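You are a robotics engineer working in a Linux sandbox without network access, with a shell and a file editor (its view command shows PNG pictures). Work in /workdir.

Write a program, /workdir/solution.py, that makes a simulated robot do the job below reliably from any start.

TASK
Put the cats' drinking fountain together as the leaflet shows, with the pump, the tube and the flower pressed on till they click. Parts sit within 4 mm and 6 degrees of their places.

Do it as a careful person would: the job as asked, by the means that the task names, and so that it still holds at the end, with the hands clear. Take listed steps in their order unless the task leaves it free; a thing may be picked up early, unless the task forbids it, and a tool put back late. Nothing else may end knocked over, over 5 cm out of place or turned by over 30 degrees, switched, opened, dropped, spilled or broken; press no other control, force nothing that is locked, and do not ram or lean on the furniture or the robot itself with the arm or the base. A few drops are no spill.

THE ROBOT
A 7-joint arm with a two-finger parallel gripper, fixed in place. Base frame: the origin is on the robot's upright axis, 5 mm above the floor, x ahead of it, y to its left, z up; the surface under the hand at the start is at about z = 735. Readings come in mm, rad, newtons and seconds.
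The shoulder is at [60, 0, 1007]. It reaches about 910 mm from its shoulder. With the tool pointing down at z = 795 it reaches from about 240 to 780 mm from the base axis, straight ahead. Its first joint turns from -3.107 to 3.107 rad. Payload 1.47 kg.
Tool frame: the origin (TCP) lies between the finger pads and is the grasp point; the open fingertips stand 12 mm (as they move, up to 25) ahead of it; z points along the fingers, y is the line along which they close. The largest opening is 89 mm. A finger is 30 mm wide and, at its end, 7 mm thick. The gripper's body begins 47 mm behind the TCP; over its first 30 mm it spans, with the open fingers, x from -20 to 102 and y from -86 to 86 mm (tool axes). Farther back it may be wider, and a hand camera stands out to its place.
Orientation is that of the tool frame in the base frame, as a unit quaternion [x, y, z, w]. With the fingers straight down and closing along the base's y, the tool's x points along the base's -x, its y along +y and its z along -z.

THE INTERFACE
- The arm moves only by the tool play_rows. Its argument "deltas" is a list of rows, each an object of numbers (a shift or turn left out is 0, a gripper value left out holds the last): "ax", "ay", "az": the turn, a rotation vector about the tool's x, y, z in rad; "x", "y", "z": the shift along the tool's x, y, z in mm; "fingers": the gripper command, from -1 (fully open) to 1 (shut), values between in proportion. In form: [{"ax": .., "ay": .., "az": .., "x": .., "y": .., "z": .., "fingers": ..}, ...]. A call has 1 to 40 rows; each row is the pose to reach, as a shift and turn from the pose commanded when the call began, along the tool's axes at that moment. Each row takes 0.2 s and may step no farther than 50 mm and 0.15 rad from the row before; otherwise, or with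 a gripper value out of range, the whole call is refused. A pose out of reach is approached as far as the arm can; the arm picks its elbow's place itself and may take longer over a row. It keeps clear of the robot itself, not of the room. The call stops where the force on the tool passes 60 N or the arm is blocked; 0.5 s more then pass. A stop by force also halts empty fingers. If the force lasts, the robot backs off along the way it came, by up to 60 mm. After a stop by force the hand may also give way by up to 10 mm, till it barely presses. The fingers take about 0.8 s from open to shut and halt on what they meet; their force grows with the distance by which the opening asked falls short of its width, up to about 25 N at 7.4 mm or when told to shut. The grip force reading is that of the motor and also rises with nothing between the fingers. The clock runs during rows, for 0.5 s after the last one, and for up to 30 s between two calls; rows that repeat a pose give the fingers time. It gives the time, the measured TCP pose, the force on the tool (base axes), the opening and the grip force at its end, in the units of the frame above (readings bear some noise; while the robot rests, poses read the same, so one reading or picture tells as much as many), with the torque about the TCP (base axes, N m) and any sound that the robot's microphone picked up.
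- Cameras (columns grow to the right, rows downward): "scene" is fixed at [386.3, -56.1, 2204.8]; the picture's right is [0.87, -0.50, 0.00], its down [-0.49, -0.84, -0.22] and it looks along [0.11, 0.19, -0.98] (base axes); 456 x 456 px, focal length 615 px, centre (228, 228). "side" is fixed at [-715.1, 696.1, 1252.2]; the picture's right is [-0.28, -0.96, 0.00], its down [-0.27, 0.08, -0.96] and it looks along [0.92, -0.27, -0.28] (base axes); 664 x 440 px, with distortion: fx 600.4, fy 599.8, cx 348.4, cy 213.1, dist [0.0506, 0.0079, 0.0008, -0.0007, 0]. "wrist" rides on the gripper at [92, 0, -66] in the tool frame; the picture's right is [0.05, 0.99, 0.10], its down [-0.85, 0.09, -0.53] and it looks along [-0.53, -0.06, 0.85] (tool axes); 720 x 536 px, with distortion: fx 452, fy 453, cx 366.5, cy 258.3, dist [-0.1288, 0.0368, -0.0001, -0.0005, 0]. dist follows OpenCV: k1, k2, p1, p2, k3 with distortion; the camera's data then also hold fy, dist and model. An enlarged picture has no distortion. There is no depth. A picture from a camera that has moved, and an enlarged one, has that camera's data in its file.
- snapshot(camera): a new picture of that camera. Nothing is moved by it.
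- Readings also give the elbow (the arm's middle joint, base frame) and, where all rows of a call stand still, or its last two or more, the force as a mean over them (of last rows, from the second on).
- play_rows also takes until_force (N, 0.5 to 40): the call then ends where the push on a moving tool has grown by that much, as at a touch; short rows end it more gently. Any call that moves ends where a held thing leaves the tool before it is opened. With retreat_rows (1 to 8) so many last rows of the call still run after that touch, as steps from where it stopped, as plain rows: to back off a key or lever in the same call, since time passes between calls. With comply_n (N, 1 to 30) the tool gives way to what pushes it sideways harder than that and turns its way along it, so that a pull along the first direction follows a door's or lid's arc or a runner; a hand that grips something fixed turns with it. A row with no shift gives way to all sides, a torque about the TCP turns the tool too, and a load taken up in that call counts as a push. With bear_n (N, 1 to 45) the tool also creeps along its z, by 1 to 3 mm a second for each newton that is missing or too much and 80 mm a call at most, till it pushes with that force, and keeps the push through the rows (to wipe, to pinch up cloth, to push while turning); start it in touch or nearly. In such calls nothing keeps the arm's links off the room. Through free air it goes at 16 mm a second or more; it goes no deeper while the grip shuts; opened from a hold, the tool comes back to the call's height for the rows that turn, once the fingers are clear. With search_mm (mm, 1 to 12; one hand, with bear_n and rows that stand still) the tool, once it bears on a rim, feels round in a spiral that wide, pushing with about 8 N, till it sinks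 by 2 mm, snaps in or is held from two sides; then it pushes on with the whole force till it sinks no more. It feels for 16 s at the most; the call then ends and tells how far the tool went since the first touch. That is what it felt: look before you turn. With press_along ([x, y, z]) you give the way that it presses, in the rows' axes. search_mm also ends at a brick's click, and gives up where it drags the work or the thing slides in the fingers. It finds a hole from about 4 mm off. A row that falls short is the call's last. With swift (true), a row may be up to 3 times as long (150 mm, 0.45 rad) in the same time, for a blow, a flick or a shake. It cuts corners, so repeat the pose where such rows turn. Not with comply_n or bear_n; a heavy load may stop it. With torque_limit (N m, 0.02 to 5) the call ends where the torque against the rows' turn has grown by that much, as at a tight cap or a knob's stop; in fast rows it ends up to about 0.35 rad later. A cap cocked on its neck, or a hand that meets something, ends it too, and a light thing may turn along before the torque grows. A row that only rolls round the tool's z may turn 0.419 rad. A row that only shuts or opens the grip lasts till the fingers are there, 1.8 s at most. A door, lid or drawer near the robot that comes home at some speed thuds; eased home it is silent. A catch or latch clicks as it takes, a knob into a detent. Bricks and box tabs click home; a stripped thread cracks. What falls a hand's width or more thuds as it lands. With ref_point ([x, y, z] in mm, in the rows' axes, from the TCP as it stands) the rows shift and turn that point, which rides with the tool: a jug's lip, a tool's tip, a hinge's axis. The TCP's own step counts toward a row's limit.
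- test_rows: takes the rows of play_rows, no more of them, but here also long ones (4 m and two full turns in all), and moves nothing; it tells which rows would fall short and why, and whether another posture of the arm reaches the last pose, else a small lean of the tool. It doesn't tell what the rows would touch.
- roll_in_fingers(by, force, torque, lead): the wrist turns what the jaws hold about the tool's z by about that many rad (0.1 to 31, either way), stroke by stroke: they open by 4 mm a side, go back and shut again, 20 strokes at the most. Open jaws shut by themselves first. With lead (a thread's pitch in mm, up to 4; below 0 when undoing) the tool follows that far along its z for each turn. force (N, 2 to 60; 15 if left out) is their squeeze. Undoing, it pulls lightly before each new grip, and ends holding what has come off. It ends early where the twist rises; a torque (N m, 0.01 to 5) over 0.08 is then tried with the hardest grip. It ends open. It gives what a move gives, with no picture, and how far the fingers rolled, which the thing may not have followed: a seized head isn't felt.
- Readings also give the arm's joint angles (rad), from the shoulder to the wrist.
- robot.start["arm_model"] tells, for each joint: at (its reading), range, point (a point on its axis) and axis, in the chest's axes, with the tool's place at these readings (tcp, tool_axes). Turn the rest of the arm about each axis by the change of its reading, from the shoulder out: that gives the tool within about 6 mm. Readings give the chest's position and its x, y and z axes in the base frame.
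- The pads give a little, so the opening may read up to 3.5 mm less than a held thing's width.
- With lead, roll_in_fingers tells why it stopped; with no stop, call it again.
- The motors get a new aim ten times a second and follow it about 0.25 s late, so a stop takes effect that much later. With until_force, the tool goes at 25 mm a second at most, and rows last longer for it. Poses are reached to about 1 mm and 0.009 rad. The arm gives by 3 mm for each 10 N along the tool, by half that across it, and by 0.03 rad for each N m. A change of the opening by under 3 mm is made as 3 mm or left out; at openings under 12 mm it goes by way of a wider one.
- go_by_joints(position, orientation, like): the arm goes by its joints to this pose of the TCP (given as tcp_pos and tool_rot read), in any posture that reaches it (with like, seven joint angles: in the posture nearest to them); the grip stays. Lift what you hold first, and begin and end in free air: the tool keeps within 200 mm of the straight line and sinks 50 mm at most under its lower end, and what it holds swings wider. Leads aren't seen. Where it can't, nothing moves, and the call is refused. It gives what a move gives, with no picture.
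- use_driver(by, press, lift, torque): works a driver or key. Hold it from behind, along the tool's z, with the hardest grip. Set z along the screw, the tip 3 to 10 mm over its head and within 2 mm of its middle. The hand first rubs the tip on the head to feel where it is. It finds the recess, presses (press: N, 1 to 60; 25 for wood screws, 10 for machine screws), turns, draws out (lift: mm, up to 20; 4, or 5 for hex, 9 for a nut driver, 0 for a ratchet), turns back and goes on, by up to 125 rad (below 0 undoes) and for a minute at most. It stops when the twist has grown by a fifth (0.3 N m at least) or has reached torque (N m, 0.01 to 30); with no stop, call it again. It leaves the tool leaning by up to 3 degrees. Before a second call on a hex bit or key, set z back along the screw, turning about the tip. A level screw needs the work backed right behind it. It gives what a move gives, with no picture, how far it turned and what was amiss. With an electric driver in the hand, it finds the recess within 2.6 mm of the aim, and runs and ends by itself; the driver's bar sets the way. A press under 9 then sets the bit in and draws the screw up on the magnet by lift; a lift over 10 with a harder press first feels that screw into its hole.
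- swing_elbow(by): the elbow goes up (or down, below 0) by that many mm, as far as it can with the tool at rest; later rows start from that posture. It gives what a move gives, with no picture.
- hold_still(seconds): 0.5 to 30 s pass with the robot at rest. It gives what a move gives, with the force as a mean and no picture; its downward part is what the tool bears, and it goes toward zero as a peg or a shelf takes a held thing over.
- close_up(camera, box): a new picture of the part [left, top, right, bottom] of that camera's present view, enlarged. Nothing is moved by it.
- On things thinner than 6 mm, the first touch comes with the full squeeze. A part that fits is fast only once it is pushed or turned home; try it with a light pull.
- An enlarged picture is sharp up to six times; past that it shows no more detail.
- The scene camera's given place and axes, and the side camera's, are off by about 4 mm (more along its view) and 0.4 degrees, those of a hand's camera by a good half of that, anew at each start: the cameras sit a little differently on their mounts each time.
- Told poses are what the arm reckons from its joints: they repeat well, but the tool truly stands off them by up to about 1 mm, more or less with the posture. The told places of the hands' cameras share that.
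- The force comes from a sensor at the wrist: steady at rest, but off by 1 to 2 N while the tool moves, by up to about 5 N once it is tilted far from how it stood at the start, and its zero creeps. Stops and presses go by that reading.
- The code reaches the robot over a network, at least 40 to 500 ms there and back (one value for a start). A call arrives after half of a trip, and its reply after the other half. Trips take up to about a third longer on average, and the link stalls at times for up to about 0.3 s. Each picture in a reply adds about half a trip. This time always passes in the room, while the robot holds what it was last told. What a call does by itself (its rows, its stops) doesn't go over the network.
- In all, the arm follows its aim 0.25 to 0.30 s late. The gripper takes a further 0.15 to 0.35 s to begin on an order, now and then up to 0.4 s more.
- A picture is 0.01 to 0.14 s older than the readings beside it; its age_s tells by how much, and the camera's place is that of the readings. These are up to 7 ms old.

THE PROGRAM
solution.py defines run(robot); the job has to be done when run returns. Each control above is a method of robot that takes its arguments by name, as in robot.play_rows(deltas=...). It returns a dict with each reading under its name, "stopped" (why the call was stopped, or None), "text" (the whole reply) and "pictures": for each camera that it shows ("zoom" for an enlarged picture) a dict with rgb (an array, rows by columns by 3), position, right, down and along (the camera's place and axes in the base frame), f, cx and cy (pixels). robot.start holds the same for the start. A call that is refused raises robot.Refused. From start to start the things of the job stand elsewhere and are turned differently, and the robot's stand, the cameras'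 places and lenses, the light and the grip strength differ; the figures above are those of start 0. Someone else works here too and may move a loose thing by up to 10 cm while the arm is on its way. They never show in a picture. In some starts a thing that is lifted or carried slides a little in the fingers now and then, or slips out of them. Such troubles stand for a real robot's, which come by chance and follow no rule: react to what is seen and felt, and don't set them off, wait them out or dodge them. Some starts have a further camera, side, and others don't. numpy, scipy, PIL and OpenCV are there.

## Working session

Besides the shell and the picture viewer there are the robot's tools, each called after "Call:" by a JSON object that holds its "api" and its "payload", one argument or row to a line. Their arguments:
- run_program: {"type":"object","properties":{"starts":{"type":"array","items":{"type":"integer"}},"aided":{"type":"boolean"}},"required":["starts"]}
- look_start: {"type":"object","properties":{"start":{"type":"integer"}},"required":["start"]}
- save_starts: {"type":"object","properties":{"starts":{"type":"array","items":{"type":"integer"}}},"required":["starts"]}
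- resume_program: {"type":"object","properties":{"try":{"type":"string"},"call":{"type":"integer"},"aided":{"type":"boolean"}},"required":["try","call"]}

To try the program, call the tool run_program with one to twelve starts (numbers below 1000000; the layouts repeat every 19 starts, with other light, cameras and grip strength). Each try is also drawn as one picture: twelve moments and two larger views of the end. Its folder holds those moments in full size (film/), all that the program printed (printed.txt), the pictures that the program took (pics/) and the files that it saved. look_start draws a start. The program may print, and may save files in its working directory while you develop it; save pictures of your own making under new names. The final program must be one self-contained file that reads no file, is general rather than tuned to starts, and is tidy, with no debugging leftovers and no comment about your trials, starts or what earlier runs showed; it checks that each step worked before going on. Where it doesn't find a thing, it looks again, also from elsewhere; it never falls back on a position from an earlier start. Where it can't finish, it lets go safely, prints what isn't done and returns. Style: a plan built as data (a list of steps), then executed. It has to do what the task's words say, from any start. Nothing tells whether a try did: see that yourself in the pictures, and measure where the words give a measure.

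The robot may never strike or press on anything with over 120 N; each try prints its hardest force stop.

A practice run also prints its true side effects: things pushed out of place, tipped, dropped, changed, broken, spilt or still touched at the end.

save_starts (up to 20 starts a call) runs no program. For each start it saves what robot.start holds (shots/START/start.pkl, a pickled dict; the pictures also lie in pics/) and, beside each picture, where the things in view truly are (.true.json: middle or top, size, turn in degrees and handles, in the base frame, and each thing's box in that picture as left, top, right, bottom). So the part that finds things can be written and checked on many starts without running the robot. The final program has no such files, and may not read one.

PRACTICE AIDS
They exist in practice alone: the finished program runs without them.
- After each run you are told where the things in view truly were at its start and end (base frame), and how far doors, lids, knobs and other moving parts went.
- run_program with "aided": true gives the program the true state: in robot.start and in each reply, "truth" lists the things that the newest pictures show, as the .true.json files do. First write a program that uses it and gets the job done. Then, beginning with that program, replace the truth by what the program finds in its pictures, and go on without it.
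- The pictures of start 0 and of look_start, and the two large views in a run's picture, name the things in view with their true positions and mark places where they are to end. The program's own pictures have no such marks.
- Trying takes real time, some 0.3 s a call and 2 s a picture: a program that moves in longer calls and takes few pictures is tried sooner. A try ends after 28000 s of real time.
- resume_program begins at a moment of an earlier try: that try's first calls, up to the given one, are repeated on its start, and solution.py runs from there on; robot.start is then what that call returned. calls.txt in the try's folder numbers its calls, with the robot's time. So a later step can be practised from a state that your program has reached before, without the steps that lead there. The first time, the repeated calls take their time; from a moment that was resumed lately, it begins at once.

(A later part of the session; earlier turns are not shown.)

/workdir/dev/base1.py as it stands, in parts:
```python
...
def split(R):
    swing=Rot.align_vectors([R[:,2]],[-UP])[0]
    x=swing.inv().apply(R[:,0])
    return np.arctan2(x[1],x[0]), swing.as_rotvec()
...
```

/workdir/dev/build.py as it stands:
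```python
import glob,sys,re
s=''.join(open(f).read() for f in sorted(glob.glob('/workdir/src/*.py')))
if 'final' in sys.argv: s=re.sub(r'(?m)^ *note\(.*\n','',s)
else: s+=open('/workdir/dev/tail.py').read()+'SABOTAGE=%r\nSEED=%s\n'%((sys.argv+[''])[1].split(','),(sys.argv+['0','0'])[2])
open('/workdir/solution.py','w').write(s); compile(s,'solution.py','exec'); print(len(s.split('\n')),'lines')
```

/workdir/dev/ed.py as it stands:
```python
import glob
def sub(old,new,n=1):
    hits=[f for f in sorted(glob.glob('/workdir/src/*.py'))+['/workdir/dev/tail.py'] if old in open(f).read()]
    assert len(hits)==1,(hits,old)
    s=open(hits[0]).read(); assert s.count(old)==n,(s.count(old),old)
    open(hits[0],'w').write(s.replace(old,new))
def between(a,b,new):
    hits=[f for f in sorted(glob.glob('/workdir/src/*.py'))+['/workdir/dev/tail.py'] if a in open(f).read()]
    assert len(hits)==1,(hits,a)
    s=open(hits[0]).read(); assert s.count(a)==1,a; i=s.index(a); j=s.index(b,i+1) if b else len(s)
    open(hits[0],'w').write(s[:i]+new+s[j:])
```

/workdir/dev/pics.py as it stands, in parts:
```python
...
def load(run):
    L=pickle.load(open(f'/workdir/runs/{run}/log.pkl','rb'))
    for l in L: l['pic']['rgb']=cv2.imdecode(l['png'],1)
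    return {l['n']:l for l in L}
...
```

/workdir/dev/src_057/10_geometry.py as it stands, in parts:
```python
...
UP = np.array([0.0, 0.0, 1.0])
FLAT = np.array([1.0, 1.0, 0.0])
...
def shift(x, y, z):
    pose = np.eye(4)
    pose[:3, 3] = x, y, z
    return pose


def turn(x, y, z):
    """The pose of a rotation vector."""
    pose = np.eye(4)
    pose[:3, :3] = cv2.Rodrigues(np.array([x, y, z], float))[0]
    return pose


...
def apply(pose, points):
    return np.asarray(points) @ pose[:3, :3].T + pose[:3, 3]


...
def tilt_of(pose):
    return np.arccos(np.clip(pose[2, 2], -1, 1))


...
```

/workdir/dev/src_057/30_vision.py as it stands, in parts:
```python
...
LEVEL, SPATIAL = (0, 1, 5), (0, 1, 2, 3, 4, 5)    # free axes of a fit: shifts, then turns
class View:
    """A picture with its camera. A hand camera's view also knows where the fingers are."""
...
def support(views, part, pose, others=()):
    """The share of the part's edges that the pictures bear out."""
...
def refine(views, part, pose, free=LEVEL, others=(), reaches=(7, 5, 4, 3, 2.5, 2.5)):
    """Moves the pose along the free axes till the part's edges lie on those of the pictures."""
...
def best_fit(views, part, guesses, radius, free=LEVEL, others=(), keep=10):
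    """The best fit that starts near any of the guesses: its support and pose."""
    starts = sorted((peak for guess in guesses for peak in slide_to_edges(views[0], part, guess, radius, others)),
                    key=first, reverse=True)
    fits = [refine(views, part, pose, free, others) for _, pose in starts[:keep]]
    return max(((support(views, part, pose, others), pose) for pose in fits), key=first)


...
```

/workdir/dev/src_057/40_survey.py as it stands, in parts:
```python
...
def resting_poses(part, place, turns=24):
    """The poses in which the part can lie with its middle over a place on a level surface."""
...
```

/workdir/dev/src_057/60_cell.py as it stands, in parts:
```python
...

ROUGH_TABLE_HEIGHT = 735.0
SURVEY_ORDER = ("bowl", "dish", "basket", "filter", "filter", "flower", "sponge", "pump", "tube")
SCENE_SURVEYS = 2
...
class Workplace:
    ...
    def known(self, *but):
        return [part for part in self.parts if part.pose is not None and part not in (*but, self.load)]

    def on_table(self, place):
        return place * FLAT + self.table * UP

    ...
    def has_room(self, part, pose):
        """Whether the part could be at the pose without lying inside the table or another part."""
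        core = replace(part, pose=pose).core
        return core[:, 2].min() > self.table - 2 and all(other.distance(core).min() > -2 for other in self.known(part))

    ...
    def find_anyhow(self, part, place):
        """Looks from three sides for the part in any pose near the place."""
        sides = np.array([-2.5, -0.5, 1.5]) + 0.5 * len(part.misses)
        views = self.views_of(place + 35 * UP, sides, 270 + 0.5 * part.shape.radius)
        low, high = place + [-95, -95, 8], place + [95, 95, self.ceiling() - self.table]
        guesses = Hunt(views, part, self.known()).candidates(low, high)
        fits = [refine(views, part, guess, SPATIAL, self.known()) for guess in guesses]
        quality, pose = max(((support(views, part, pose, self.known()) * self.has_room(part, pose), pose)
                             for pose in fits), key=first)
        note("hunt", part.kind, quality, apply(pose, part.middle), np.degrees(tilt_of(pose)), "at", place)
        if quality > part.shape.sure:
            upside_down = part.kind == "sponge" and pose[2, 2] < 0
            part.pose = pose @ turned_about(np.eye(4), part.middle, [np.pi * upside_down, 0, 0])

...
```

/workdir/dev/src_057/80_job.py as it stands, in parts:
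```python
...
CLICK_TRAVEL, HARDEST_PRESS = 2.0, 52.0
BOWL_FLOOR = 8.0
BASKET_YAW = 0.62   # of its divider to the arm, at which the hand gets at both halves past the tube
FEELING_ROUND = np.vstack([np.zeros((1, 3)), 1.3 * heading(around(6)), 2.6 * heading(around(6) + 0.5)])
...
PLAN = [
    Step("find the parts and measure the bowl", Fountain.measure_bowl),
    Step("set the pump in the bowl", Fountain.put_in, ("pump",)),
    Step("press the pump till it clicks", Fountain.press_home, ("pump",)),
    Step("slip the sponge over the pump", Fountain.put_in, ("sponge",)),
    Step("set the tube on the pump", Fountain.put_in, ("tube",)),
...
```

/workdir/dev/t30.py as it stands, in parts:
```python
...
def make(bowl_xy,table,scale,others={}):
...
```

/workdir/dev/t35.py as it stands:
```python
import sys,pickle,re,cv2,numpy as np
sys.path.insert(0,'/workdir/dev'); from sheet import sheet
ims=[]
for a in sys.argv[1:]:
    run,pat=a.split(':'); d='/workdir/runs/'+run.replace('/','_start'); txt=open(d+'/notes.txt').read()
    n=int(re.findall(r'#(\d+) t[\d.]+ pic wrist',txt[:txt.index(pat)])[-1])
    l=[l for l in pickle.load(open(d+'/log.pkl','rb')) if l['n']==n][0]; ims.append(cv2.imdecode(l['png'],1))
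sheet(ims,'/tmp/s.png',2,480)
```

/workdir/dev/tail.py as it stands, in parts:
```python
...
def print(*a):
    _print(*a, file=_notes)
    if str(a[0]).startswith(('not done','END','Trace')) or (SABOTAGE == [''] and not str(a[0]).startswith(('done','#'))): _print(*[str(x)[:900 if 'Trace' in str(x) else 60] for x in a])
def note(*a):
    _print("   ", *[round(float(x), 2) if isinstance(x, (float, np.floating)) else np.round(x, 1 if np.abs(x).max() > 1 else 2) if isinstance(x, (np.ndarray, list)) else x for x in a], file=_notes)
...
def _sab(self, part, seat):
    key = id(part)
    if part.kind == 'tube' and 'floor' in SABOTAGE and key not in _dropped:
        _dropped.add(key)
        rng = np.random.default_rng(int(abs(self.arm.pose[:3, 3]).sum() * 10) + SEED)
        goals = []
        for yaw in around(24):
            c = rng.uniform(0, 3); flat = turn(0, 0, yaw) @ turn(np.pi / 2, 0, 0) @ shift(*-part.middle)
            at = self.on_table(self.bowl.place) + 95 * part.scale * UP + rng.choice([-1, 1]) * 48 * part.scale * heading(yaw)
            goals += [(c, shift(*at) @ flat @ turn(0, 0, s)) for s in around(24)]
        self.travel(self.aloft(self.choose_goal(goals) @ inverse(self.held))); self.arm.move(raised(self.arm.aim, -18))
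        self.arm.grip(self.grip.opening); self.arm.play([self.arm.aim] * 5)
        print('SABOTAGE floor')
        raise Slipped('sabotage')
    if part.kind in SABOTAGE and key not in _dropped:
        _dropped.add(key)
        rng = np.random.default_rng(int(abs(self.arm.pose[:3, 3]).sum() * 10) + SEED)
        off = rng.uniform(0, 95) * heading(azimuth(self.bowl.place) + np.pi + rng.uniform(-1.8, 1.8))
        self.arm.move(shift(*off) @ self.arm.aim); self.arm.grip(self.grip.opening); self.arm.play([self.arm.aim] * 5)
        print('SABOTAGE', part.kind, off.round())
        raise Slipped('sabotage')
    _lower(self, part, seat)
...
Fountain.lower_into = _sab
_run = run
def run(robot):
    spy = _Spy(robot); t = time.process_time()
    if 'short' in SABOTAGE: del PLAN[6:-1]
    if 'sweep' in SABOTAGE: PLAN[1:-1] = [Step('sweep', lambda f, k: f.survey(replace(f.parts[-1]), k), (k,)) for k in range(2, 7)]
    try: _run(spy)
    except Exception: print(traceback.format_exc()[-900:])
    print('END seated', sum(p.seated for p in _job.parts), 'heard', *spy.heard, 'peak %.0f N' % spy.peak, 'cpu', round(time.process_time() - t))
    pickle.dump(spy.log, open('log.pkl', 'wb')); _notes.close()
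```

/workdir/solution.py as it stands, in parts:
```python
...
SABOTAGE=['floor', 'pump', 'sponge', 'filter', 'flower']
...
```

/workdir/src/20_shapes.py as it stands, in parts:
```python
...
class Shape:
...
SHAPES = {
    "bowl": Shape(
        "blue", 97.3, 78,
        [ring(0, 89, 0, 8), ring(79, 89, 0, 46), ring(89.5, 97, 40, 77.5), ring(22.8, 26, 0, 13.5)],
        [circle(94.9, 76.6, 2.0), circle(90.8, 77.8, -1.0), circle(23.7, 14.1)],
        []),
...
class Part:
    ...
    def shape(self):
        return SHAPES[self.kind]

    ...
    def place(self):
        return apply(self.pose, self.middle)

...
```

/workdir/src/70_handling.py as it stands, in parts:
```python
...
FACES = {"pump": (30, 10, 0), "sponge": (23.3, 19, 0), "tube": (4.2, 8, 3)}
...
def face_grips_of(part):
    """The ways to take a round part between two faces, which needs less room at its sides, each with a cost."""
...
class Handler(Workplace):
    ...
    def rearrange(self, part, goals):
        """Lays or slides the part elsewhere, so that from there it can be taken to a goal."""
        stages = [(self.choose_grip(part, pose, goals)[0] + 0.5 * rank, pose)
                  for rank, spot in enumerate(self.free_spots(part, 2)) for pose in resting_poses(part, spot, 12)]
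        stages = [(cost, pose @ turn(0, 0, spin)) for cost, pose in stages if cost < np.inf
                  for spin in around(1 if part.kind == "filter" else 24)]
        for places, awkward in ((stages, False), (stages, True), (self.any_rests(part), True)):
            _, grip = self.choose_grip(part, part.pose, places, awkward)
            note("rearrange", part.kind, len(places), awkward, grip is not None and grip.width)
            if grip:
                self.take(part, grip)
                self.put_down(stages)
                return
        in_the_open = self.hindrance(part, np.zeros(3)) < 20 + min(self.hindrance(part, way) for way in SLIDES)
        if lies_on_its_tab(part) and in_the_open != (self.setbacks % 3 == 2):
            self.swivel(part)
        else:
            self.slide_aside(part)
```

```bash
cd /workdir && for f in runs/062_*/notes.txt; do echo "== $f"; grep -E "slide|swivel|trouble|STOP|gripped (pump|sponge|filter)" $f | grep -v sabotage | sed -E 's/gripped (\w)\w+ ([0-9]+)[0-9.]* ([0-9]+).*/\1\2/; s/\.[0-9]*( |\])/\1/g; s/trouble: the /!/' | cut -c1-48 | tr -s ' ' | tr '\n' '|' | cut -c1-650; echo; done
```

```text
== runs/062_start107/notes.txt
 p44| p43| p43|#165 t388 STOP stopped in row 1: the held thing | s48| s58| f28| f28| f28|!dish no longer lies where it did|

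== runs/062_start108/notes.txt
 p44| p43| p43|!sponge no longer lies where it did| s48| s48|#377 t796 STOP stopped in row 4: the held thing |!part slipped out of the fingers| f27| f27| f27| f27|

== runs/062_start109/notes.txt
 p43| p43| s49| s49| f28| f28|#434 t815 STOP stopped in row 6: the held thing |!part slipped out of the fingers| f28| slide filter [-10 -10 0 ]| slide filter [-7 13 0 ]| slide filter [10 10 0 ]| slide filter [10 10 0 ]| slide filter [10 10 0 ]|!filter does not lie so that it can be put in| swivel 1.0| swivel 0.52| f12|#589 t1194 STOP stopped in row 24: the held thin|!part slipped out of the fingers| f28|!flower does not sit right|!flower no longer lies where it did|!flower was not found|

== runs/062_start111/notes.txt
 p42| p42|#123 t250 STOP stopped in row 1: the held thing |#125 t252 STOP stopped in row 1: the held thing | s46| s43|!tube cannot be placed as it is held| f26| f27| f26| f26|!dish no longer lies where it did|

== runs/062_start113/notes.txt
 p40| p40|#127 t260 STOP stopped in row 1: the held thing |#129 t262 STOP stopped in row 1: the held thing | s43|#179 t350 STOP stopped in row 1: the held thing | s42| f25| f25| f25|

== runs/062_start116/notes.txt
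 p42| p42| s49| s48| s48|!sponge does not sit right| s56| f27| f27| f27| f27|!flower did not sink into its seat|
```

```bash
cd /workdir && grep -E "slide|swivel|(hunt|locate) filter 0.[7-9]" runs/062_start109/notes.txt | sed -E 's/ at .*//' | tr -s ' ' | tr '\n' '|' | cut -c150-1100; cd dev && python3 - <<'E'
from ed import *
sub("if part.kind == 'tube' and 'floor' in SABOTAGE and","if (part.kind == 'tube' and 'floor' in SABOTAGE or part.kind + 'floor' in SABOTAGE) and")
sub("flat = turn(0, 0, yaw) @ turn(np.pi / 2, 0, 0)","flat = turn(0, 0, yaw) @ turn(np.pi / 2 if part.kind == 'tube' else 1.2, 0, 0)")
sub("95 * part.scale * UP","(95 if part.kind == 'tube' else 125) * part.scale * UP")
sub("    if 'short' in SABOTAGE","    if 'tiny' in SABOTAGE: del PLAN[4:-1]\n    if 'short' in SABOTAGE")
E
cd .. && python3 dev/build.py pumpfloor,spongefloor,tiny 2
```

```text
7 [662.4 314.8 754.3] 2.77| slide filter [-10.6 -10.6 0. ]| locate filter 0.97 [644.6 304.9 754.3] 2.77| slide filter [-7.5 13. 0. ]| locate filter 0.97 [632.2 320. 754.3] 2.77| slide filter [10.6 10.6 0. ]| locate filter 0.97 [631.5 323.3 754.3] 2.77| slide filter [10.6 10.6 0. ]| locate filter 0.97 [629.3 323.6 754.3] 2.77| slide filter [10.6 10.6 0. ]| locate filter 0.96 [627.3 322.7 754.3] 2.77| swivel 1.0| locate filter 0.92 [624.4 359.4 754.3] 2.77| swivel 0.52| locate filter 0.96 [573.7 275.4 745.4] 0.0|
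1877 lines
```

Call:
{"api": "run_program", "payload": {
  "starts": [113,116,110,108],
  "aided": true
}}

```text
start 113: the program ran to its end; ended at 1272 s after 489 calls; force stops 0; side effects: none; picture: runs/063_start113/film.png
truly, at the start (base frame, mm): fountain bowl middle [693.0, 38.0, 778.0], turned -178.0 degrees; sponge sleeve middle [470.0, 11.0, 753.0], turned 15.0 degrees; filter basket middle [878.0, -153.0, 755.0], turned -31.0 degrees; charcoal filter middle [344.0, 289.0, 754.0], turned -14.0 degrees; charcoal filter middle [695.0, -232.0, 754.0], turned -37.0 degrees; drinking dish middle [528.0, 349.0, 757.0], turned 13.0 degrees; fountain pump middle [501.0, 157.0, 763.0], turned 49.0 degrees; riser tube middle [365.0, 98.0, 752.0], turned 157.0 degrees; flower spout middle [565.0, -109.0, 755.0], turned -95.0 degrees
truly, at the end (base frame, mm): fountain bowl middle [694.0, 38.0, 778.0], turned -178.0 degrees; sponge sleeve middle [694.0, 38.0, 766.0], turned -172.0 degrees; filter basket middle [878.0, -153.0, 755.0], turned -31.0 degrees; charcoal filter middle [344.0, 289.0, 754.0], turned -14.0 degrees; charcoal filter middle [695.0, -232.0, 754.0], turned -37.0 degrees; drinking dish middle [528.0, 349.0, 757.0], turned 13.0 degrees; fountain pump middle [694.0, 38.0, 770.0], turned -54.0 degrees; riser tube middle [365.0, 98.0, 752.0], turned 157.0 degrees; flower spout middle [565.0, -109.0, 755.0], turned -95.0 degrees
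END seated 3 heard snap peak 25 N cpu 366

start 116: the program ran to its end; ended at 594 s after 268 calls; force stops 0; side effects: none; picture: runs/063_start116/film.png
truly, at the start (base frame, mm): fountain bowl middle [222.0, 624.0, 781.0], turned -5.0 degrees; sponge sleeve middle [426.0, 436.0, 754.0], turned -91.0 degrees; filter basket middle [542.0, 590.0, 756.0], turned 3.0 degrees; charcoal filter middle [-83.0, 463.0, 755.0], turned -30.0 degrees; charcoal filter middle [588.0, 415.0, 755.0], turned -145.0 degrees; drinking dish middle [-118.0, 709.0, 758.0], turned -8.0 degrees; fountain pump middle [87.0, 408.0, 764.0], turned 116.0 degrees; riser tube middle [273.0, 397.0, 753.0], turned 25.0 degrees; flower spout middle [43.0, 598.0, 756.0], turned -22.0 degrees
truly, at the end (base frame, mm): fountain bowl middle [222.0, 624.0, 781.0], turned -5.0 degrees; sponge sleeve middle [222.0, 625.0, 768.0], turned 115.0 degrees; filter basket middle [542.0, 590.0, 756.0], turned 3.0 degrees; charcoal filter middle [-83.0, 463.0, 755.0], turned -30.0 degrees; charcoal filter middle [588.0, 415.0, 755.0], turned -145.0 degrees; drinking dish middle [-118.0, 709.0, 758.0], turned -8.0 degrees; fountain pump middle [222.0, 624.0, 772.0], turned -71.0 degrees; riser tube middle [273.0, 397.0, 753.0], turned 25.0 degrees; flower spout middle [43.0, 598.0, 756.0], turned -22.0 degrees
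END seated 3 heard snap peak 23 N cpu 128

start 110: the program ran to its end; ended at 525 s after 234 calls; force stops 0; side effects: none; picture: runs/063_start110/film.png
truly, at the start (base frame, mm): fountain bowl middle [362.0, 567.0, 788.0], turned -41.0 degrees; sponge sleeve middle [144.0, 503.0, 761.0], turned -54.0 degrees; filter basket middle [610.0, 283.0, 763.0], turned -69.0 degrees; charcoal filter middle [4.0, 735.0, 762.0], turned -121.0 degrees; charcoal filter middle [496.0, 148.0, 762.0], turned 160.0 degrees; drinking dish middle [235.0, 816.0, 765.0], turned -37.0 degrees; fountain pump middle [320.0, 362.0, 771.0], turned 30.0 degrees; riser tube middle [282.0, 671.0, 759.0], turned -150.0 degrees; flower spout middle [114.0, 604.0, 762.0], turned -67.0 degrees
truly, at the end (base frame, mm): fountain bowl middle [362.0, 567.0, 788.0], turned -41.0 degrees; sponge sleeve middle [362.0, 568.0, 775.0], turned 174.0 degrees; filter basket middle [610.0, 283.0, 763.0], turned -69.0 degrees; charcoal filter middle [4.0, 735.0, 762.0], turned -121.0 degrees; charcoal filter middle [496.0, 148.0, 762.0], turned 160.0 degrees; drinking dish middle [235.0, 816.0, 765.0], turned -37.0 degrees; fountain pump middle [362.0, 567.0, 779.0], turned 176.0 degrees; riser tube middle [282.0, 671.0, 759.0], turned -150.0 degrees; flower spout middle [114.0, 604.0, 762.0], turned -67.0 degrees
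END seated 3 heard snap peak 35 N cpu 81

start 108: the program ran to its end; ended at 875 s after 371 calls; force stops 0; side effects: none; picture: runs/063_start108/film.png
truly, at the start (base frame, mm): fountain bowl middle [577.0, 232.0, 773.0], turned -20.0 degrees; sponge sleeve middle [441.0, 165.0, 746.0], turned -68.0 degrees; filter basket middle [439.0, 621.0, 748.0], turned 1.0 degrees; charcoal filter middle [310.0, 365.0, 747.0], turned -49.0 degrees; charcoal filter middle [755.0, -64.0, 747.0], turned -57.0 degrees; drinking dish middle [870.0, 44.0, 750.0], turned 39.0 degrees; fountain pump middle [618.0, 38.0, 756.0], turned -52.0 degrees; riser tube middle [753.0, 203.0, 745.0], turned 69.0 degrees; flower spout middle [497.0, 462.0, 747.0], turned 104.0 degrees
truly, at the end (base frame, mm): fountain bowl middle [576.0, 233.0, 773.0], turned -20.0 degrees; sponge sleeve middle [576.0, 233.0, 760.0], turned -29.0 degrees; filter basket middle [439.0, 621.0, 748.0], turned 1.0 degrees; charcoal filter middle [310.0, 365.0, 747.0], turned -49.0 degrees; charcoal filter middle [755.0, -64.0, 747.0], turned -57.0 degrees; drinking dish middle [870.0, 44.0, 750.0], turned 39.0 degrees; fountain pump middle [576.0, 233.0, 764.0], turned 10.0 degrees; riser tube middle [753.0, 203.0, 745.0], turned 69.0 degrees; flower spout middle [497.0, 462.0, 747.0], turned 104.0 degrees
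END seated 3 heard snap peak 5 N cpu 194
```

```bash
cd /workdir && for f in runs/063_*/notes.txt; do echo "== $f"; grep -E "slide|swivel|trouble|gripped (pump|sponge|filter)|hunt \w+ 0.[5-9]" $f | grep -v sabotage | sed -E 's/ at \[.*//; s/gripped (\w)\w+ ([0-9]+)[0-9.]* ([0-9]+).*/\1\2/; s/hunt \w+ 0\./h/; s/\.[0-9]*( |\]|$)/\1/g; s/trouble: the /!/' | cut -c1-48 | tr -s ' ' | tr '\n' '|' | cut -c1-800; echo; done
```

```text
== runs/063_start108/notes.txt
 p44| h93 [608 247 768] 13| p43|!part slipped out of the fingers| h56 [591 278 761] 143| h58 [593 280 760] 138| h53 [593 277 785] 39| h81 [592 279 764] 89| p44| p43| s48| h95 [525 226 757] 6| s49| s48|!part slipped out of the fingers| s48|

== runs/063_start110/notes.txt
 p44| h85 [323 574 783] 12| p44| s49| h91 [374 516 783 ] 149| s49| s50|

== runs/063_start113/notes.txt
 p40| h57 [701 -4 777] 15| h57 [704 -6 795] 161| h56 [706 -6 769] 80| h52 [796 218 822] 169| h63 [801 236 789] 160|!pump was not found| h56 [696 -7 771] 151| h54 [705 -6 766] 109| h56 [706 3 781] 26| h57 [801 236 788] 161|!pump was not found| h81 [707 -7 769] 90| p40| p40| s43| h97 [663 74 770] 22| slide sponge [-15 -26 0]| h96 [663 75 768] 17| slide sponge [14 3 0 ]| h94 [662 75 768] 168| s44| s43|

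== runs/063_start116/notes.txt
 p42| h92 [193 613 761] 165| p42| p42| p42| s49| h93 [247 666 766] 174| s49| s48|
```

```bash
cd /workdir && grep -n -A16 "^def best_fit" src/30_vision.py && cat dev/pics.py | head -20 && cd dev && python3 - <<'E'
from ed import *
sub("< 20 + min(self.hindrance","< 45 + min(self.hindrance")
sub("BOWL_FLOOR = 8.0\n","")
sub("ROUGH_TABLE_HEIGHT = 735.0\n","ROUGH_TABLE_HEIGHT, BOWL_FLOOR = 735.0, 8.0\n")
between('''        fits = [refine(views, part, guess, SPATIAL, self.known()) for guess in guesses]''','''        note("hunt"''','''        quality, pose = max(map(fitted, guesses), key=first)
        floor = self.on_table(apply(pose, part.middle)) + BOWL_FLOOR * part.scale * UP
        if quality < part.shape.sure and np.linalg.norm((floor - self.bowl.place) * FLAT) < self.bowl.extent:
            quality, pose = fitted(best_fit(views, part, resting_poses(part, floor, 36), 14, others=self.known())[1])
''')
sub('''        """Looks from three sides for the part in any pose near the place."""
''','''        """Looks from three sides for the part near the place: in any pose, then at rest on the bowl's floor."""
        def fitted(guess):
            pose = refine(views, part, guess, SPATIAL, self.known())
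            return support(views, part, pose, self.known()) * self.has_room(part, pose), pose

''')
E
```

```text
193:def best_fit(views, part, guesses, radius, free=LEVEL, others=(), keep=10):
194-    """The best fit that starts near any of the guesses: its support and pose."""
195-    starts = sorted((peak for guess in guesses for peak in slide_to_edges(views[0], part, guess, radius, others)),
196-                    key=first, reverse=True)
197-    fits = [refine(views, part, pose, free, others) for _, pose in starts[:keep]]
198-    return max(((support(views, part, pose, others), pose) for pose in fits), key=first)
199-
200-
201-def fit_size(view, part, radius):
202-    """Sets the part's place and scale to the best match of its outline; gives that match's merit."""
203-    sizes = np.arange(0.84, 1.17, 0.015)
204-    merit, part.pose, part.scale = max(
205-        ((*slide_to_edges(view, Part(part.kind, scale=size), part.pose, radius)[0], size) for size in sizes),
206-        key=first)
207-    return merit
208-
209-
from lib import *
def load(run):
    L=pickle.load(open(f'/workdir/runs/{run}/log.pkl','rb'))
    for l in L: l['pic']['rgb']=cv2.imdecode(l['png'],1)
    return {l['n']:l for l in L}
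def view(l,err=np.eye(4)):
    r=l['reading']; T=shift(*r['tcp_pos'])@turn(*Rotation.from_quat(r['tool_rot']).as_rotvec())
    return View(l['pic'],l.get('err',err),T,r['gripper_width']) if l['cam']=='wrist' else View(l['pic'])
if __name__=='__main__':
    ims=[]
    for a in sys.argv[2:]:
        run,ns=a.split(':'); L=load(run.replace('/','_start'))
        for n in ns.split(','):
            n=int(n); n=sorted(L)[n] if n<0 else n
            ims.append(label(L[n]['pic']['rgb'],f'{run} {n}'))
    w=int(sys.argv[1]); sheet([cv2.resize(i,(int(i.shape[1]*w*.744/i.shape[0]),int(w*.744)),interpolation=cv2.INTER_AREA) for i in ims],'pics/a.png',max(1,1900//w))
```

```bash
cd /workdir/dev && cat > t38.py <<'E'
import pickle,re
from t30 import *
from multiprocessing import Pool
def view(l):
    r=l['reading']; T=shift(*r['tcp_pos'])@turn(*Rotation.from_quat(r['tool_rot']).as_rotvec())
    return View(dict(l['pic'],rgb=cv2.imdecode(l['png'],1)),l['err'],T,r['gripper_width'])
def job(d):
    txt=open(d+'/notes.txt').read(); out=[]; L=None
    for m in re.finditer(r'hunt (\w+) (0\.\d+) \[([^\]]*)\]',txt):
        kind,q,p=m.group(1),float(m.group(2)),np.array(m.group(3).split(),float)
        if q>SHAPES[kind].sure: continue
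        L=L or {l['n']:l for l in pickle.load(open(d+'/log.pkl','rb'))}
        ls=[L[int(n)] for n in re.findall(r'#(\d+) t[\d.]+ pic wrist',txt[:m.start()])[-3:]]; l=ls[-1]
        f,P=make(l['parts'][0]['pose'][:2,3],l['table'],1); f.parts=[Part(x['kind'],x['pose'],x['scale'],x['seated']) for x in l['parts']]; f.bowl=f.parts[0]
        t=[x for x in f.parts if x.kind==kind and not x.seated][0]; floor=f.on_table(p)+8*t.scale*UP
        if np.linalg.norm((floor-f.bowl.place)*FLAT)>f.bowl.extent: continue
        views=[view(x) for x in ls]; t0=time.time()
        pose=refine(views,t,best_fit(views,t,resting_poses(t,floor,36),14,others=f.known())[1],SPATIAL,f.known())
        out.append('%s %.2f>%.2f/%d'%(kind[:2],q,support(views,t,pose,f.known())*f.has_room(t,pose),np.degrees(tilt_of(pose))))
    return d[14:],out
with Pool(2) as p:
    for d,o in p.map(job,[x[:-8] for x in sorted(glob.glob('/workdir/runs/0[4-6]*/log.pkl'))]):
        if o: print(d,*o,sep='|')
E
time python3 t38.py
```

```text
045_start55|fi 0.60>0.00/9|fi 0.62>0.00/4|fi 0.55>0.00/10
046_start60|ba 0.00>0.00/1|ba 0.42>0.00/1|ba 0.00>0.00/4|ba 0.00>0.00/3
061_start107|pu 0.48>0.81/89|pu 0.52>0.82/90
061_start109|fi 0.51>0.00/156
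061_start113|pu 0.58>0.76/92|pu 0.59>0.82/91|pu 0.61>0.76/92|pu 0.57>0.79/91|pu 0.60>0.81/92|pu 0.58>0.75/92|pu 0.59>0.79/92|pu 0.57>0.80/91|pu 0.55>0.75/91|pu 0.61>0.84/91|pu 0.58>0.68/86|pu 0.57>0.69/86|pu 0.55>0.74/91|pu 0.57>0.67/86|pu 0.62>0.73/92|pu 0.55>0.68/86|pu 0.55>0.86/91|pu 0.58>0.75/93|pu 0.56>0.78/91
061_start116|pu 0.57>0.65/89|pu 0.57>0.66/89|pu 0.55>0.61/88
062_start107|pu 0.57>0.82/90
062_start109|tu 0.65>0.84/91|fi 0.52>0.00/2|fl 0.52>0.00/0|fl 0.60>0.00/0|fl 0.55>0.00/0
062_start116|sp 0.67>0.60/88
063_start108|pu 0.56>0.78/89|pu 0.58>0.69/89|pu 0.53>0.85/89
063_start113|pu 0.57>0.81/89|pu 0.57>0.76/89|pu 0.56>0.77/90|pu 0.56>0.74/88|pu 0.54>0.76/90|pu 0.56>0.76/90
real	0m25.885s
user	0m42.257s
sys	0m0.297s
```

```bash
cd /workdir/dev && python3 - <<'E'
from ed import *
sub("_run = run\n",'''_grips = grips_of
def grips_of(part, awkward):
    if 'face' in SABOTAGE and part.kind in FACES and abs(part.pose[2, 2]) < 0.3: return list(face_grips_of(part))
    return _grips(part, awkward)
_run = run
''')
sub("np.pi / 2 if part.kind == 'tube' else 1.2,","np.pi / 2 if part.kind == 'tube' else 0.8,")
E
cd .. && python3 dev/build.py pumpfloor,spongefloor,tiny,face 3
```

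```text
1885 lines
```

Call:
{"api": "run_program", "payload": {
  "starts": [113,107,108,114],
  "aided": true
}}

```text
start 113: the program ran to its end; ended at 1184 s after 477 calls; force stops 0; side effects: none; picture: runs/064_start113/film.png
truly, at the start (base frame, mm): fountain bowl middle [693.0, 38.0, 778.0], turned -178.0 degrees; sponge sleeve middle [470.0, 11.0, 753.0], turned 15.0 degrees; filter basket middle [878.0, -153.0, 755.0], turned -31.0 degrees; charcoal filter middle [344.0, 289.0, 754.0], turned -14.0 degrees; charcoal filter middle [695.0, -232.0, 754.0], turned -37.0 degrees; drinking dish middle [528.0, 349.0, 757.0], turned 13.0 degrees; fountain pump middle [501.0, 157.0, 763.0], turned 49.0 degrees; riser tube middle [365.0, 98.0, 752.0], turned 157.0 degrees; flower spout middle [565.0, -109.0, 755.0], turned -95.0 degrees
truly, at the end (base frame, mm): fountain bowl middle [694.0, 38.0, 778.0], turned -178.0 degrees; sponge sleeve middle [694.0, 37.0, 766.0], turned 34.0 degrees; filter basket middle [878.0, -153.0, 755.0], turned -31.0 degrees; charcoal filter middle [344.0, 289.0, 754.0], turned -14.0 degrees; charcoal filter middle [695.0, -232.0, 754.0], turned -37.0 degrees; drinking dish middle [528.0, 349.0, 757.0], turned 13.0 degrees; fountain pump middle [694.0, 38.0, 770.0], turned -21.0 degrees; riser tube middle [365.0, 98.0, 752.0], turned 157.0 degrees; flower spout middle [565.0, -109.0, 755.0], turned -95.0 degrees
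END seated 3 heard snap peak 24 N cpu 266

start 107: the program ran to its end; ended at 619 s after 284 calls; force stops 0; side effects: none; picture: runs/064_start107/film.png
truly, at the start (base frame, mm): fountain bowl middle [607.0, 156.0, 769.0], turned -53.0 degrees; sponge sleeve middle [448.0, 142.0, 742.0], turned 59.0 degrees; filter basket middle [345.0, 494.0, 744.0], turned 28.0 degrees; charcoal filter middle [297.0, 292.0, 743.0], turned 119.0 degrees; charcoal filter middle [705.0, -142.0, 743.0], turned -58.0 degrees; drinking dish middle [818.0, 19.0, 746.0], turned 16.0 degrees; fountain pump middle [384.0, 183.0, 752.0], turned -119.0 degrees; riser tube middle [427.0, 266.0, 741.0], turned 109.0 degrees; flower spout middle [542.0, -3.0, 744.0], turned -61.0 degrees
truly, at the end (base frame, mm): fountain bowl middle [607.0, 156.0, 769.0], turned -53.0 degrees; sponge sleeve middle [607.0, 156.0, 756.0], turned 60.0 degrees; filter basket middle [345.0, 494.0, 744.0], turned 28.0 degrees; charcoal filter middle [297.0, 292.0, 743.0], turned 119.0 degrees; charcoal filter middle [705.0, -142.0, 743.0], turned -58.0 degrees; drinking dish middle [818.0, 19.0, 746.0], turned 16.0 degrees; fountain pump middle [607.0, 156.0, 760.0], turned -51.0 degrees; riser tube middle [427.0, 266.0, 741.0], turned 109.0 degrees; flower spout middle [542.0, -3.0, 744.0], turned -61.0 degrees
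END seated 3 heard snap peak 6 N cpu 107

start 108: the program ran to its end; ended at 451 s after 220 calls; force stops 0; side effects: none; picture: runs/064_start108/film.png
truly, at the start (base frame, mm): fountain bowl middle [577.0, 232.0, 773.0], turned -20.0 degrees; sponge sleeve middle [441.0, 165.0, 746.0], turned -68.0 degrees; filter basket middle [439.0, 621.0, 748.0], turned 1.0 degrees; charcoal filter middle [310.0, 365.0, 747.0], turned -49.0 degrees; charcoal filter middle [755.0, -64.0, 747.0], turned -57.0 degrees; drinking dish middle [870.0, 44.0, 750.0], turned 39.0 degrees; fountain pump middle [618.0, 38.0, 756.0], turned -52.0 degrees; riser tube middle [753.0, 203.0, 745.0], turned 69.0 degrees; flower spout middle [497.0, 462.0, 747.0], turned 104.0 degrees
truly, at the end (base frame, mm): fountain bowl middle [577.0, 232.0, 773.0], turned -20.0 degrees; sponge sleeve middle [577.0, 232.0, 760.0], turned 72.0 degrees; filter basket middle [439.0, 621.0, 748.0], turned 1.0 degrees; charcoal filter middle [310.0, 365.0, 747.0], turned -49.0 degrees; charcoal filter middle [755.0, -64.0, 747.0], turned -57.0 degrees; drinking dish middle [870.0, 44.0, 750.0], turned 39.0 degrees; fountain pump middle [577.0, 232.0, 764.0], turned -127.0 degrees; riser tube middle [753.0, 203.0, 745.0], turned 69.0 degrees; flower spout middle [497.0, 462.0, 747.0], turned 104.0 degrees
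END seated 3 heard snap peak 6 N cpu 65

start 114: the program ran to its end; ended at 1275 s after 452 calls; force stops 0; side effects: none; picture: runs/064_start114/film.png
truly, at the start (base frame, mm): fountain bowl middle [624.0, 315.0, 774.0], turned -70.0 degrees; sponge sleeve middle [376.0, 278.0, 747.0], turned -102.0 degrees; filter basket middle [859.0, 157.0, 749.0], turned 51.0 degrees; charcoal filter middle [278.0, 358.0, 748.0], turned 140.0 degrees; charcoal filter middle [715.0, 26.0, 748.0], turned 122.0 degrees; drinking dish middle [333.0, 564.0, 751.0], turned 24.0 degrees; fountain pump middle [503.0, 499.0, 757.0], turned -42.0 degrees; riser tube middle [554.0, 92.0, 746.0], turned -113.0 degrees; flower spout middle [392.0, 422.0, 748.0], turned 73.0 degrees; leaflet middle [776.0, 534.0, 863.0], turned -35.0 degrees
truly, at the end (base frame, mm): fountain bowl middle [625.0, 316.0, 774.0], turned -70.0 degrees; sponge sleeve middle [666.0, 347.0, 772.0], turned -143.0 degrees; filter basket middle [859.0, 157.0, 749.0], turned 51.0 degrees; charcoal filter middle [278.0, 358.0, 748.0], turned 140.0 degrees; charcoal filter middle [715.0, 26.0, 748.0], turned 122.0 degrees; drinking dish middle [333.0, 564.0, 751.0], turned 24.0 degrees; fountain pump middle [625.0, 316.0, 765.0], turned -21.0 degrees; riser tube middle [554.0, 92.0, 746.0], turned -113.0 degrees; flower spout middle [392.0, 422.0, 748.0], turned 73.0 degrees
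not done: slip the sponge over the pump; take the hand away
END seated 2 heard snap peak 8 N cpu 323
```

```bash
cd /workdir && cat > dev/k.sh <<'E'
for f in runs/$1_*/notes.txt; do echo "== $f"; grep -E "slide|swivel|trouble|gripped (pump|sponge|filter)|hunt \w+ 0.[6-9]" $f | grep -v sabotage | sed -E 's/ at \[.*//; s/gripped (\w)\w+ ([0-9]+)[0-9.]* ([0-9]+).*/\1\2/; s/hunt \w+ 0\./h/; s/slide \w+/sl/; s/\.[0-9]*( |\]|$)/\1/g; s/trouble: the /!/' | cut -c1-38 | tr -s ' ' | tr '\n' '|' | cut -c1-${2:-750}; echo; done
E
bash dev/k.sh 064; python3 dev/t35.py 064/114:slide 064/113:slide
```

```text
== runs/064_start107/notes.txt
 p44| h79 [601 214 761] 92| sl [-13 -7 0 ]| h84 [600 213 761 ] 92| sl [-14 -3 0 ]| h82 [590 211 760] 90| p30| p30| p43|!sponge no longer lies where it did| s48| h88 [581 117 765] 147| s47|

== runs/064_start108/notes.txt
!pump no longer lies where it did| p44| h92 [587 275 767] 9| p44| s48| h94 [572 180 758] 4| s49| s48|

== runs/064_start113/notes.txt
 p40| h83 [650 55 769] 0| p40| p40| s43| h65 [660 2 775] 90| h67 [660 2 775] 89|!sponge was not found| h64 [660 2 774] 90|!sponge was not found| h63 [660 2 775] 90| h66 [660 2 775] 91|!sponge was not found| h64 [660 2 775] 90|!sponge was not found| h63 [660 2 775] 91| h67 [660 2 775] 91|!sponge was not found| h73 [660 2 775] 91| s17| s43|

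== runs/064_start114/notes.txt
 p44| h88 [590 275 765 ] 0| p43| p43| s48| h61 [666 347 773 ] 89| h6 [666 346 771] 89|!sponge was not found|!sponge was not found| h67 [665 347 771] 91|!sponge was not found| h69 [665 347 772] 91|!sponge was not found| h63 [665 346 771] 90| h6 [666 345 772] 90|!sponge was not found| h67 [665 347 772] 91|!sponge was not found| h71 [665 347 772] 91| h6 [666 346 771] 89|!sponge was not found|
Traceback (most recent call last):
  File "/workdir/dev/t35.py", line 6, in <module>
    n=int(re.findall(r'#(\d+) t[\d.]+ pic wrist',txt[:txt.index(pat)])[-1])
                                                      ~~~~~~~~~^^^^^
ValueError: substring not found
```

View /tmp/s.png

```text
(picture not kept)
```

```bash
cd /workdir/dev && python3 - <<'E'
from ed import *
between('''        floor = self.on_table(apply(pose, part.middle))''','''            upside_down =''','''        floor, sure = self.on_table(apply(pose, part.middle)) + BOWL_FLOOR * part.scale * UP, part.shape.sure
        if quality < sure and np.linalg.norm((floor - self.bowl.place) * FLAT) < self.bowl.extent:
            quality, pose = fitted(best_fit(views, part, resting_poses(part, floor, 36), 14, others=self.known())[1])
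            sure = max(sure - 0.05 * self.setbacks, Shape.sure)     # edges are faint in the bowl's shade
        note("hunt", part.kind, quality, apply(pose, part.middle), np.degrees(tilt_of(pose)), "at", place)
        if quality > sure:
''')
E
cd .. && sed -n '/def find_anyhow/,/def places_to_look/p' src/60_cell.py && python3 dev/build.py pumpfloor,spongefloor,tiny 3
```

```text
    def find_anyhow(self, part, place):
        """Looks from three sides for the part near the place: in any pose, then at rest on the bowl's floor."""
        def fitted(guess):
            pose = refine(views, part, guess, SPATIAL, self.known())
            return support(views, part, pose, self.known()) * self.has_room(part, pose), pose

        sides = np.array([-2.5, -0.5, 1.5]) + 0.5 * len(part.misses)
        views = self.views_of(place + 35 * UP, sides, 270 + 0.5 * part.shape.radius)
        low, high = place + [-95, -95, 8], place + [95, 95, self.ceiling() - self.table]
        guesses = Hunt(views, part, self.known()).candidates(low, high)
        quality, pose = max(map(fitted, guesses), key=first)
        floor, sure = self.on_table(apply(pose, part.middle)) + BOWL_FLOOR * part.scale * UP, part.shape.sure
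        if quality < sure and np.linalg.norm((floor - self.bowl.place) * FLAT) < self.bowl.extent:
            quality, pose = fitted(best_fit(views, part, resting_poses(part, floor, 36), 14, others=self.known())[1])
            sure = max(sure - 0.05 * self.setbacks, Shape.sure)     # edges are faint in the bowl's shade
        note("hunt", part.kind, quality, apply(pose, part.middle), np.degrees(tilt_of(pose)), "at", place)
        if quality > sure:
            upside_down = part.kind == "sponge" and pose[2, 2] < 0
            part.pose = pose @ turned_about(np.eye(4), part.middle, [np.pi * upside_down, 0, 0])

    def places_to_look(self, part):
1886 lines
```

Call:
{"api": "run_program", "payload": {
  "starts": [113,114],
  "aided": true
}}

```text
start 113: the program ran to its end; ended at 470 s after 232 calls; force stops 0; side effects: none; picture: runs/065_start113/film.png
truly, at the start (base frame, mm): fountain bowl middle [693.0, 38.0, 778.0], turned -178.0 degrees; sponge sleeve middle [470.0, 11.0, 753.0], turned 15.0 degrees; filter basket middle [878.0, -153.0, 755.0], turned -31.0 degrees; charcoal filter middle [344.0, 289.0, 754.0], turned -14.0 degrees; charcoal filter middle [695.0, -232.0, 754.0], turned -37.0 degrees; drinking dish middle [528.0, 349.0, 757.0], turned 13.0 degrees; fountain pump middle [501.0, 157.0, 763.0], turned 49.0 degrees; riser tube middle [365.0, 98.0, 752.0], turned 157.0 degrees; flower spout middle [565.0, -109.0, 755.0], turned -95.0 degrees
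truly, at the end (base frame, mm): fountain bowl middle [694.0, 38.0, 778.0], turned -178.0 degrees; sponge sleeve middle [693.0, 38.0, 766.0], turned -41.0 degrees; filter basket middle [878.0, -153.0, 755.0], turned -31.0 degrees; charcoal filter middle [344.0, 289.0, 754.0], turned -14.0 degrees; charcoal filter middle [695.0, -232.0, 754.0], turned -37.0 degrees; drinking dish middle [528.0, 349.0, 757.0], turned 13.0 degrees; fountain pump middle [694.0, 38.0, 770.0], turned -49.0 degrees; riser tube middle [365.0, 98.0, 752.0], turned 157.0 degrees; flower spout middle [565.0, -109.0, 755.0], turned -95.0 degrees
END seated 3 heard snap peak 21 N cpu 83

start 114: the program ran to its end; ended at 468 s after 216 calls; force stops 0; side effects: none; picture: runs/065_start114/film.png
truly, at the start (base frame, mm): fountain bowl middle [624.0, 315.0, 774.0], turned -70.0 degrees; sponge sleeve middle [376.0, 278.0, 747.0], turned -102.0 degrees; filter basket middle [859.0, 157.0, 749.0], turned 51.0 degrees; charcoal filter middle [278.0, 358.0, 748.0], turned 140.0 degrees; charcoal filter middle [715.0, 26.0, 748.0], turned 122.0 degrees; drinking dish middle [333.0, 564.0, 751.0], turned 24.0 degrees; fountain pump middle [503.0, 499.0, 757.0], turned -42.0 degrees; riser tube middle [554.0, 92.0, 746.0], turned -113.0 degrees; flower spout middle [392.0, 422.0, 748.0], turned 73.0 degrees; leaflet middle [776.0, 534.0, 863.0], turned -35.0 degrees
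truly, at the end (base frame, mm): fountain bowl middle [626.0, 315.0, 774.0], turned -70.0 degrees; sponge sleeve middle [626.0, 315.0, 761.0], turned 149.0 degrees; filter basket middle [859.0, 157.0, 749.0], turned 51.0 degrees; charcoal filter middle [278.0, 358.0, 748.0], turned 140.0 degrees; charcoal filter middle [715.0, 26.0, 748.0], turned 122.0 degrees; drinking dish middle [333.0, 564.0, 751.0], turned 24.0 degrees; fountain pump middle [626.0, 315.0, 765.0], turned 16.0 degrees; riser tube middle [554.0, 92.0, 746.0], turned -113.0 degrees; flower spout middle [392.0, 422.0, 748.0], turned 73.0 degrees
END seated 3 heard snap peak 8 N cpu 83
```

```bash
cd /workdir && python3 dev/build.py final && cp -r src dev/src_066 && md5sum solution.py && awk 'length>120' solution.py | wc -l; python3 dev/unused.py | tail -5; grep -nE "note\(|open\(|pickle|truth|SABOT|print\(" solution.py; sed -n 1,22p solution.py
```

```text
1792 lines
6a302131b7d6f92d7577dd785505918a  solution.py
0
undefined set()
1779:            print("trouble:", trouble)
1789:            print("not done:", "; ".join(left.goal for left in PLAN[index:]))
1791:        print("done:", step.goal)
"""Puts the cats' drinking fountain together, part by part, in the leaflet's order.

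The scene camera finds the parts by colour and outline. The hand camera, calibrated on the
bowl, fits a model to each part's edges: on the table, in the fingers and in its seat. Grips are
chosen for reach and clearance. Seating is checked by touch, by sight and by the click.
Lengths are in mm, angles in rad, poses are 4 x 4 matrices in the base frame.
"""
from contextlib import suppress
from dataclasses import dataclass, field, replace
from functools import cached_property, lru_cache
from itertools import product
from operator import itemgetter
from typing import Callable

import cv2
import numpy as np
from scipy.spatial import ConvexHull
from scipy.spatial.transform import Rotation

# ---------------------------------------------------------------------------- geometry

UP = np.array([0.0, 0.0, 1.0])
```

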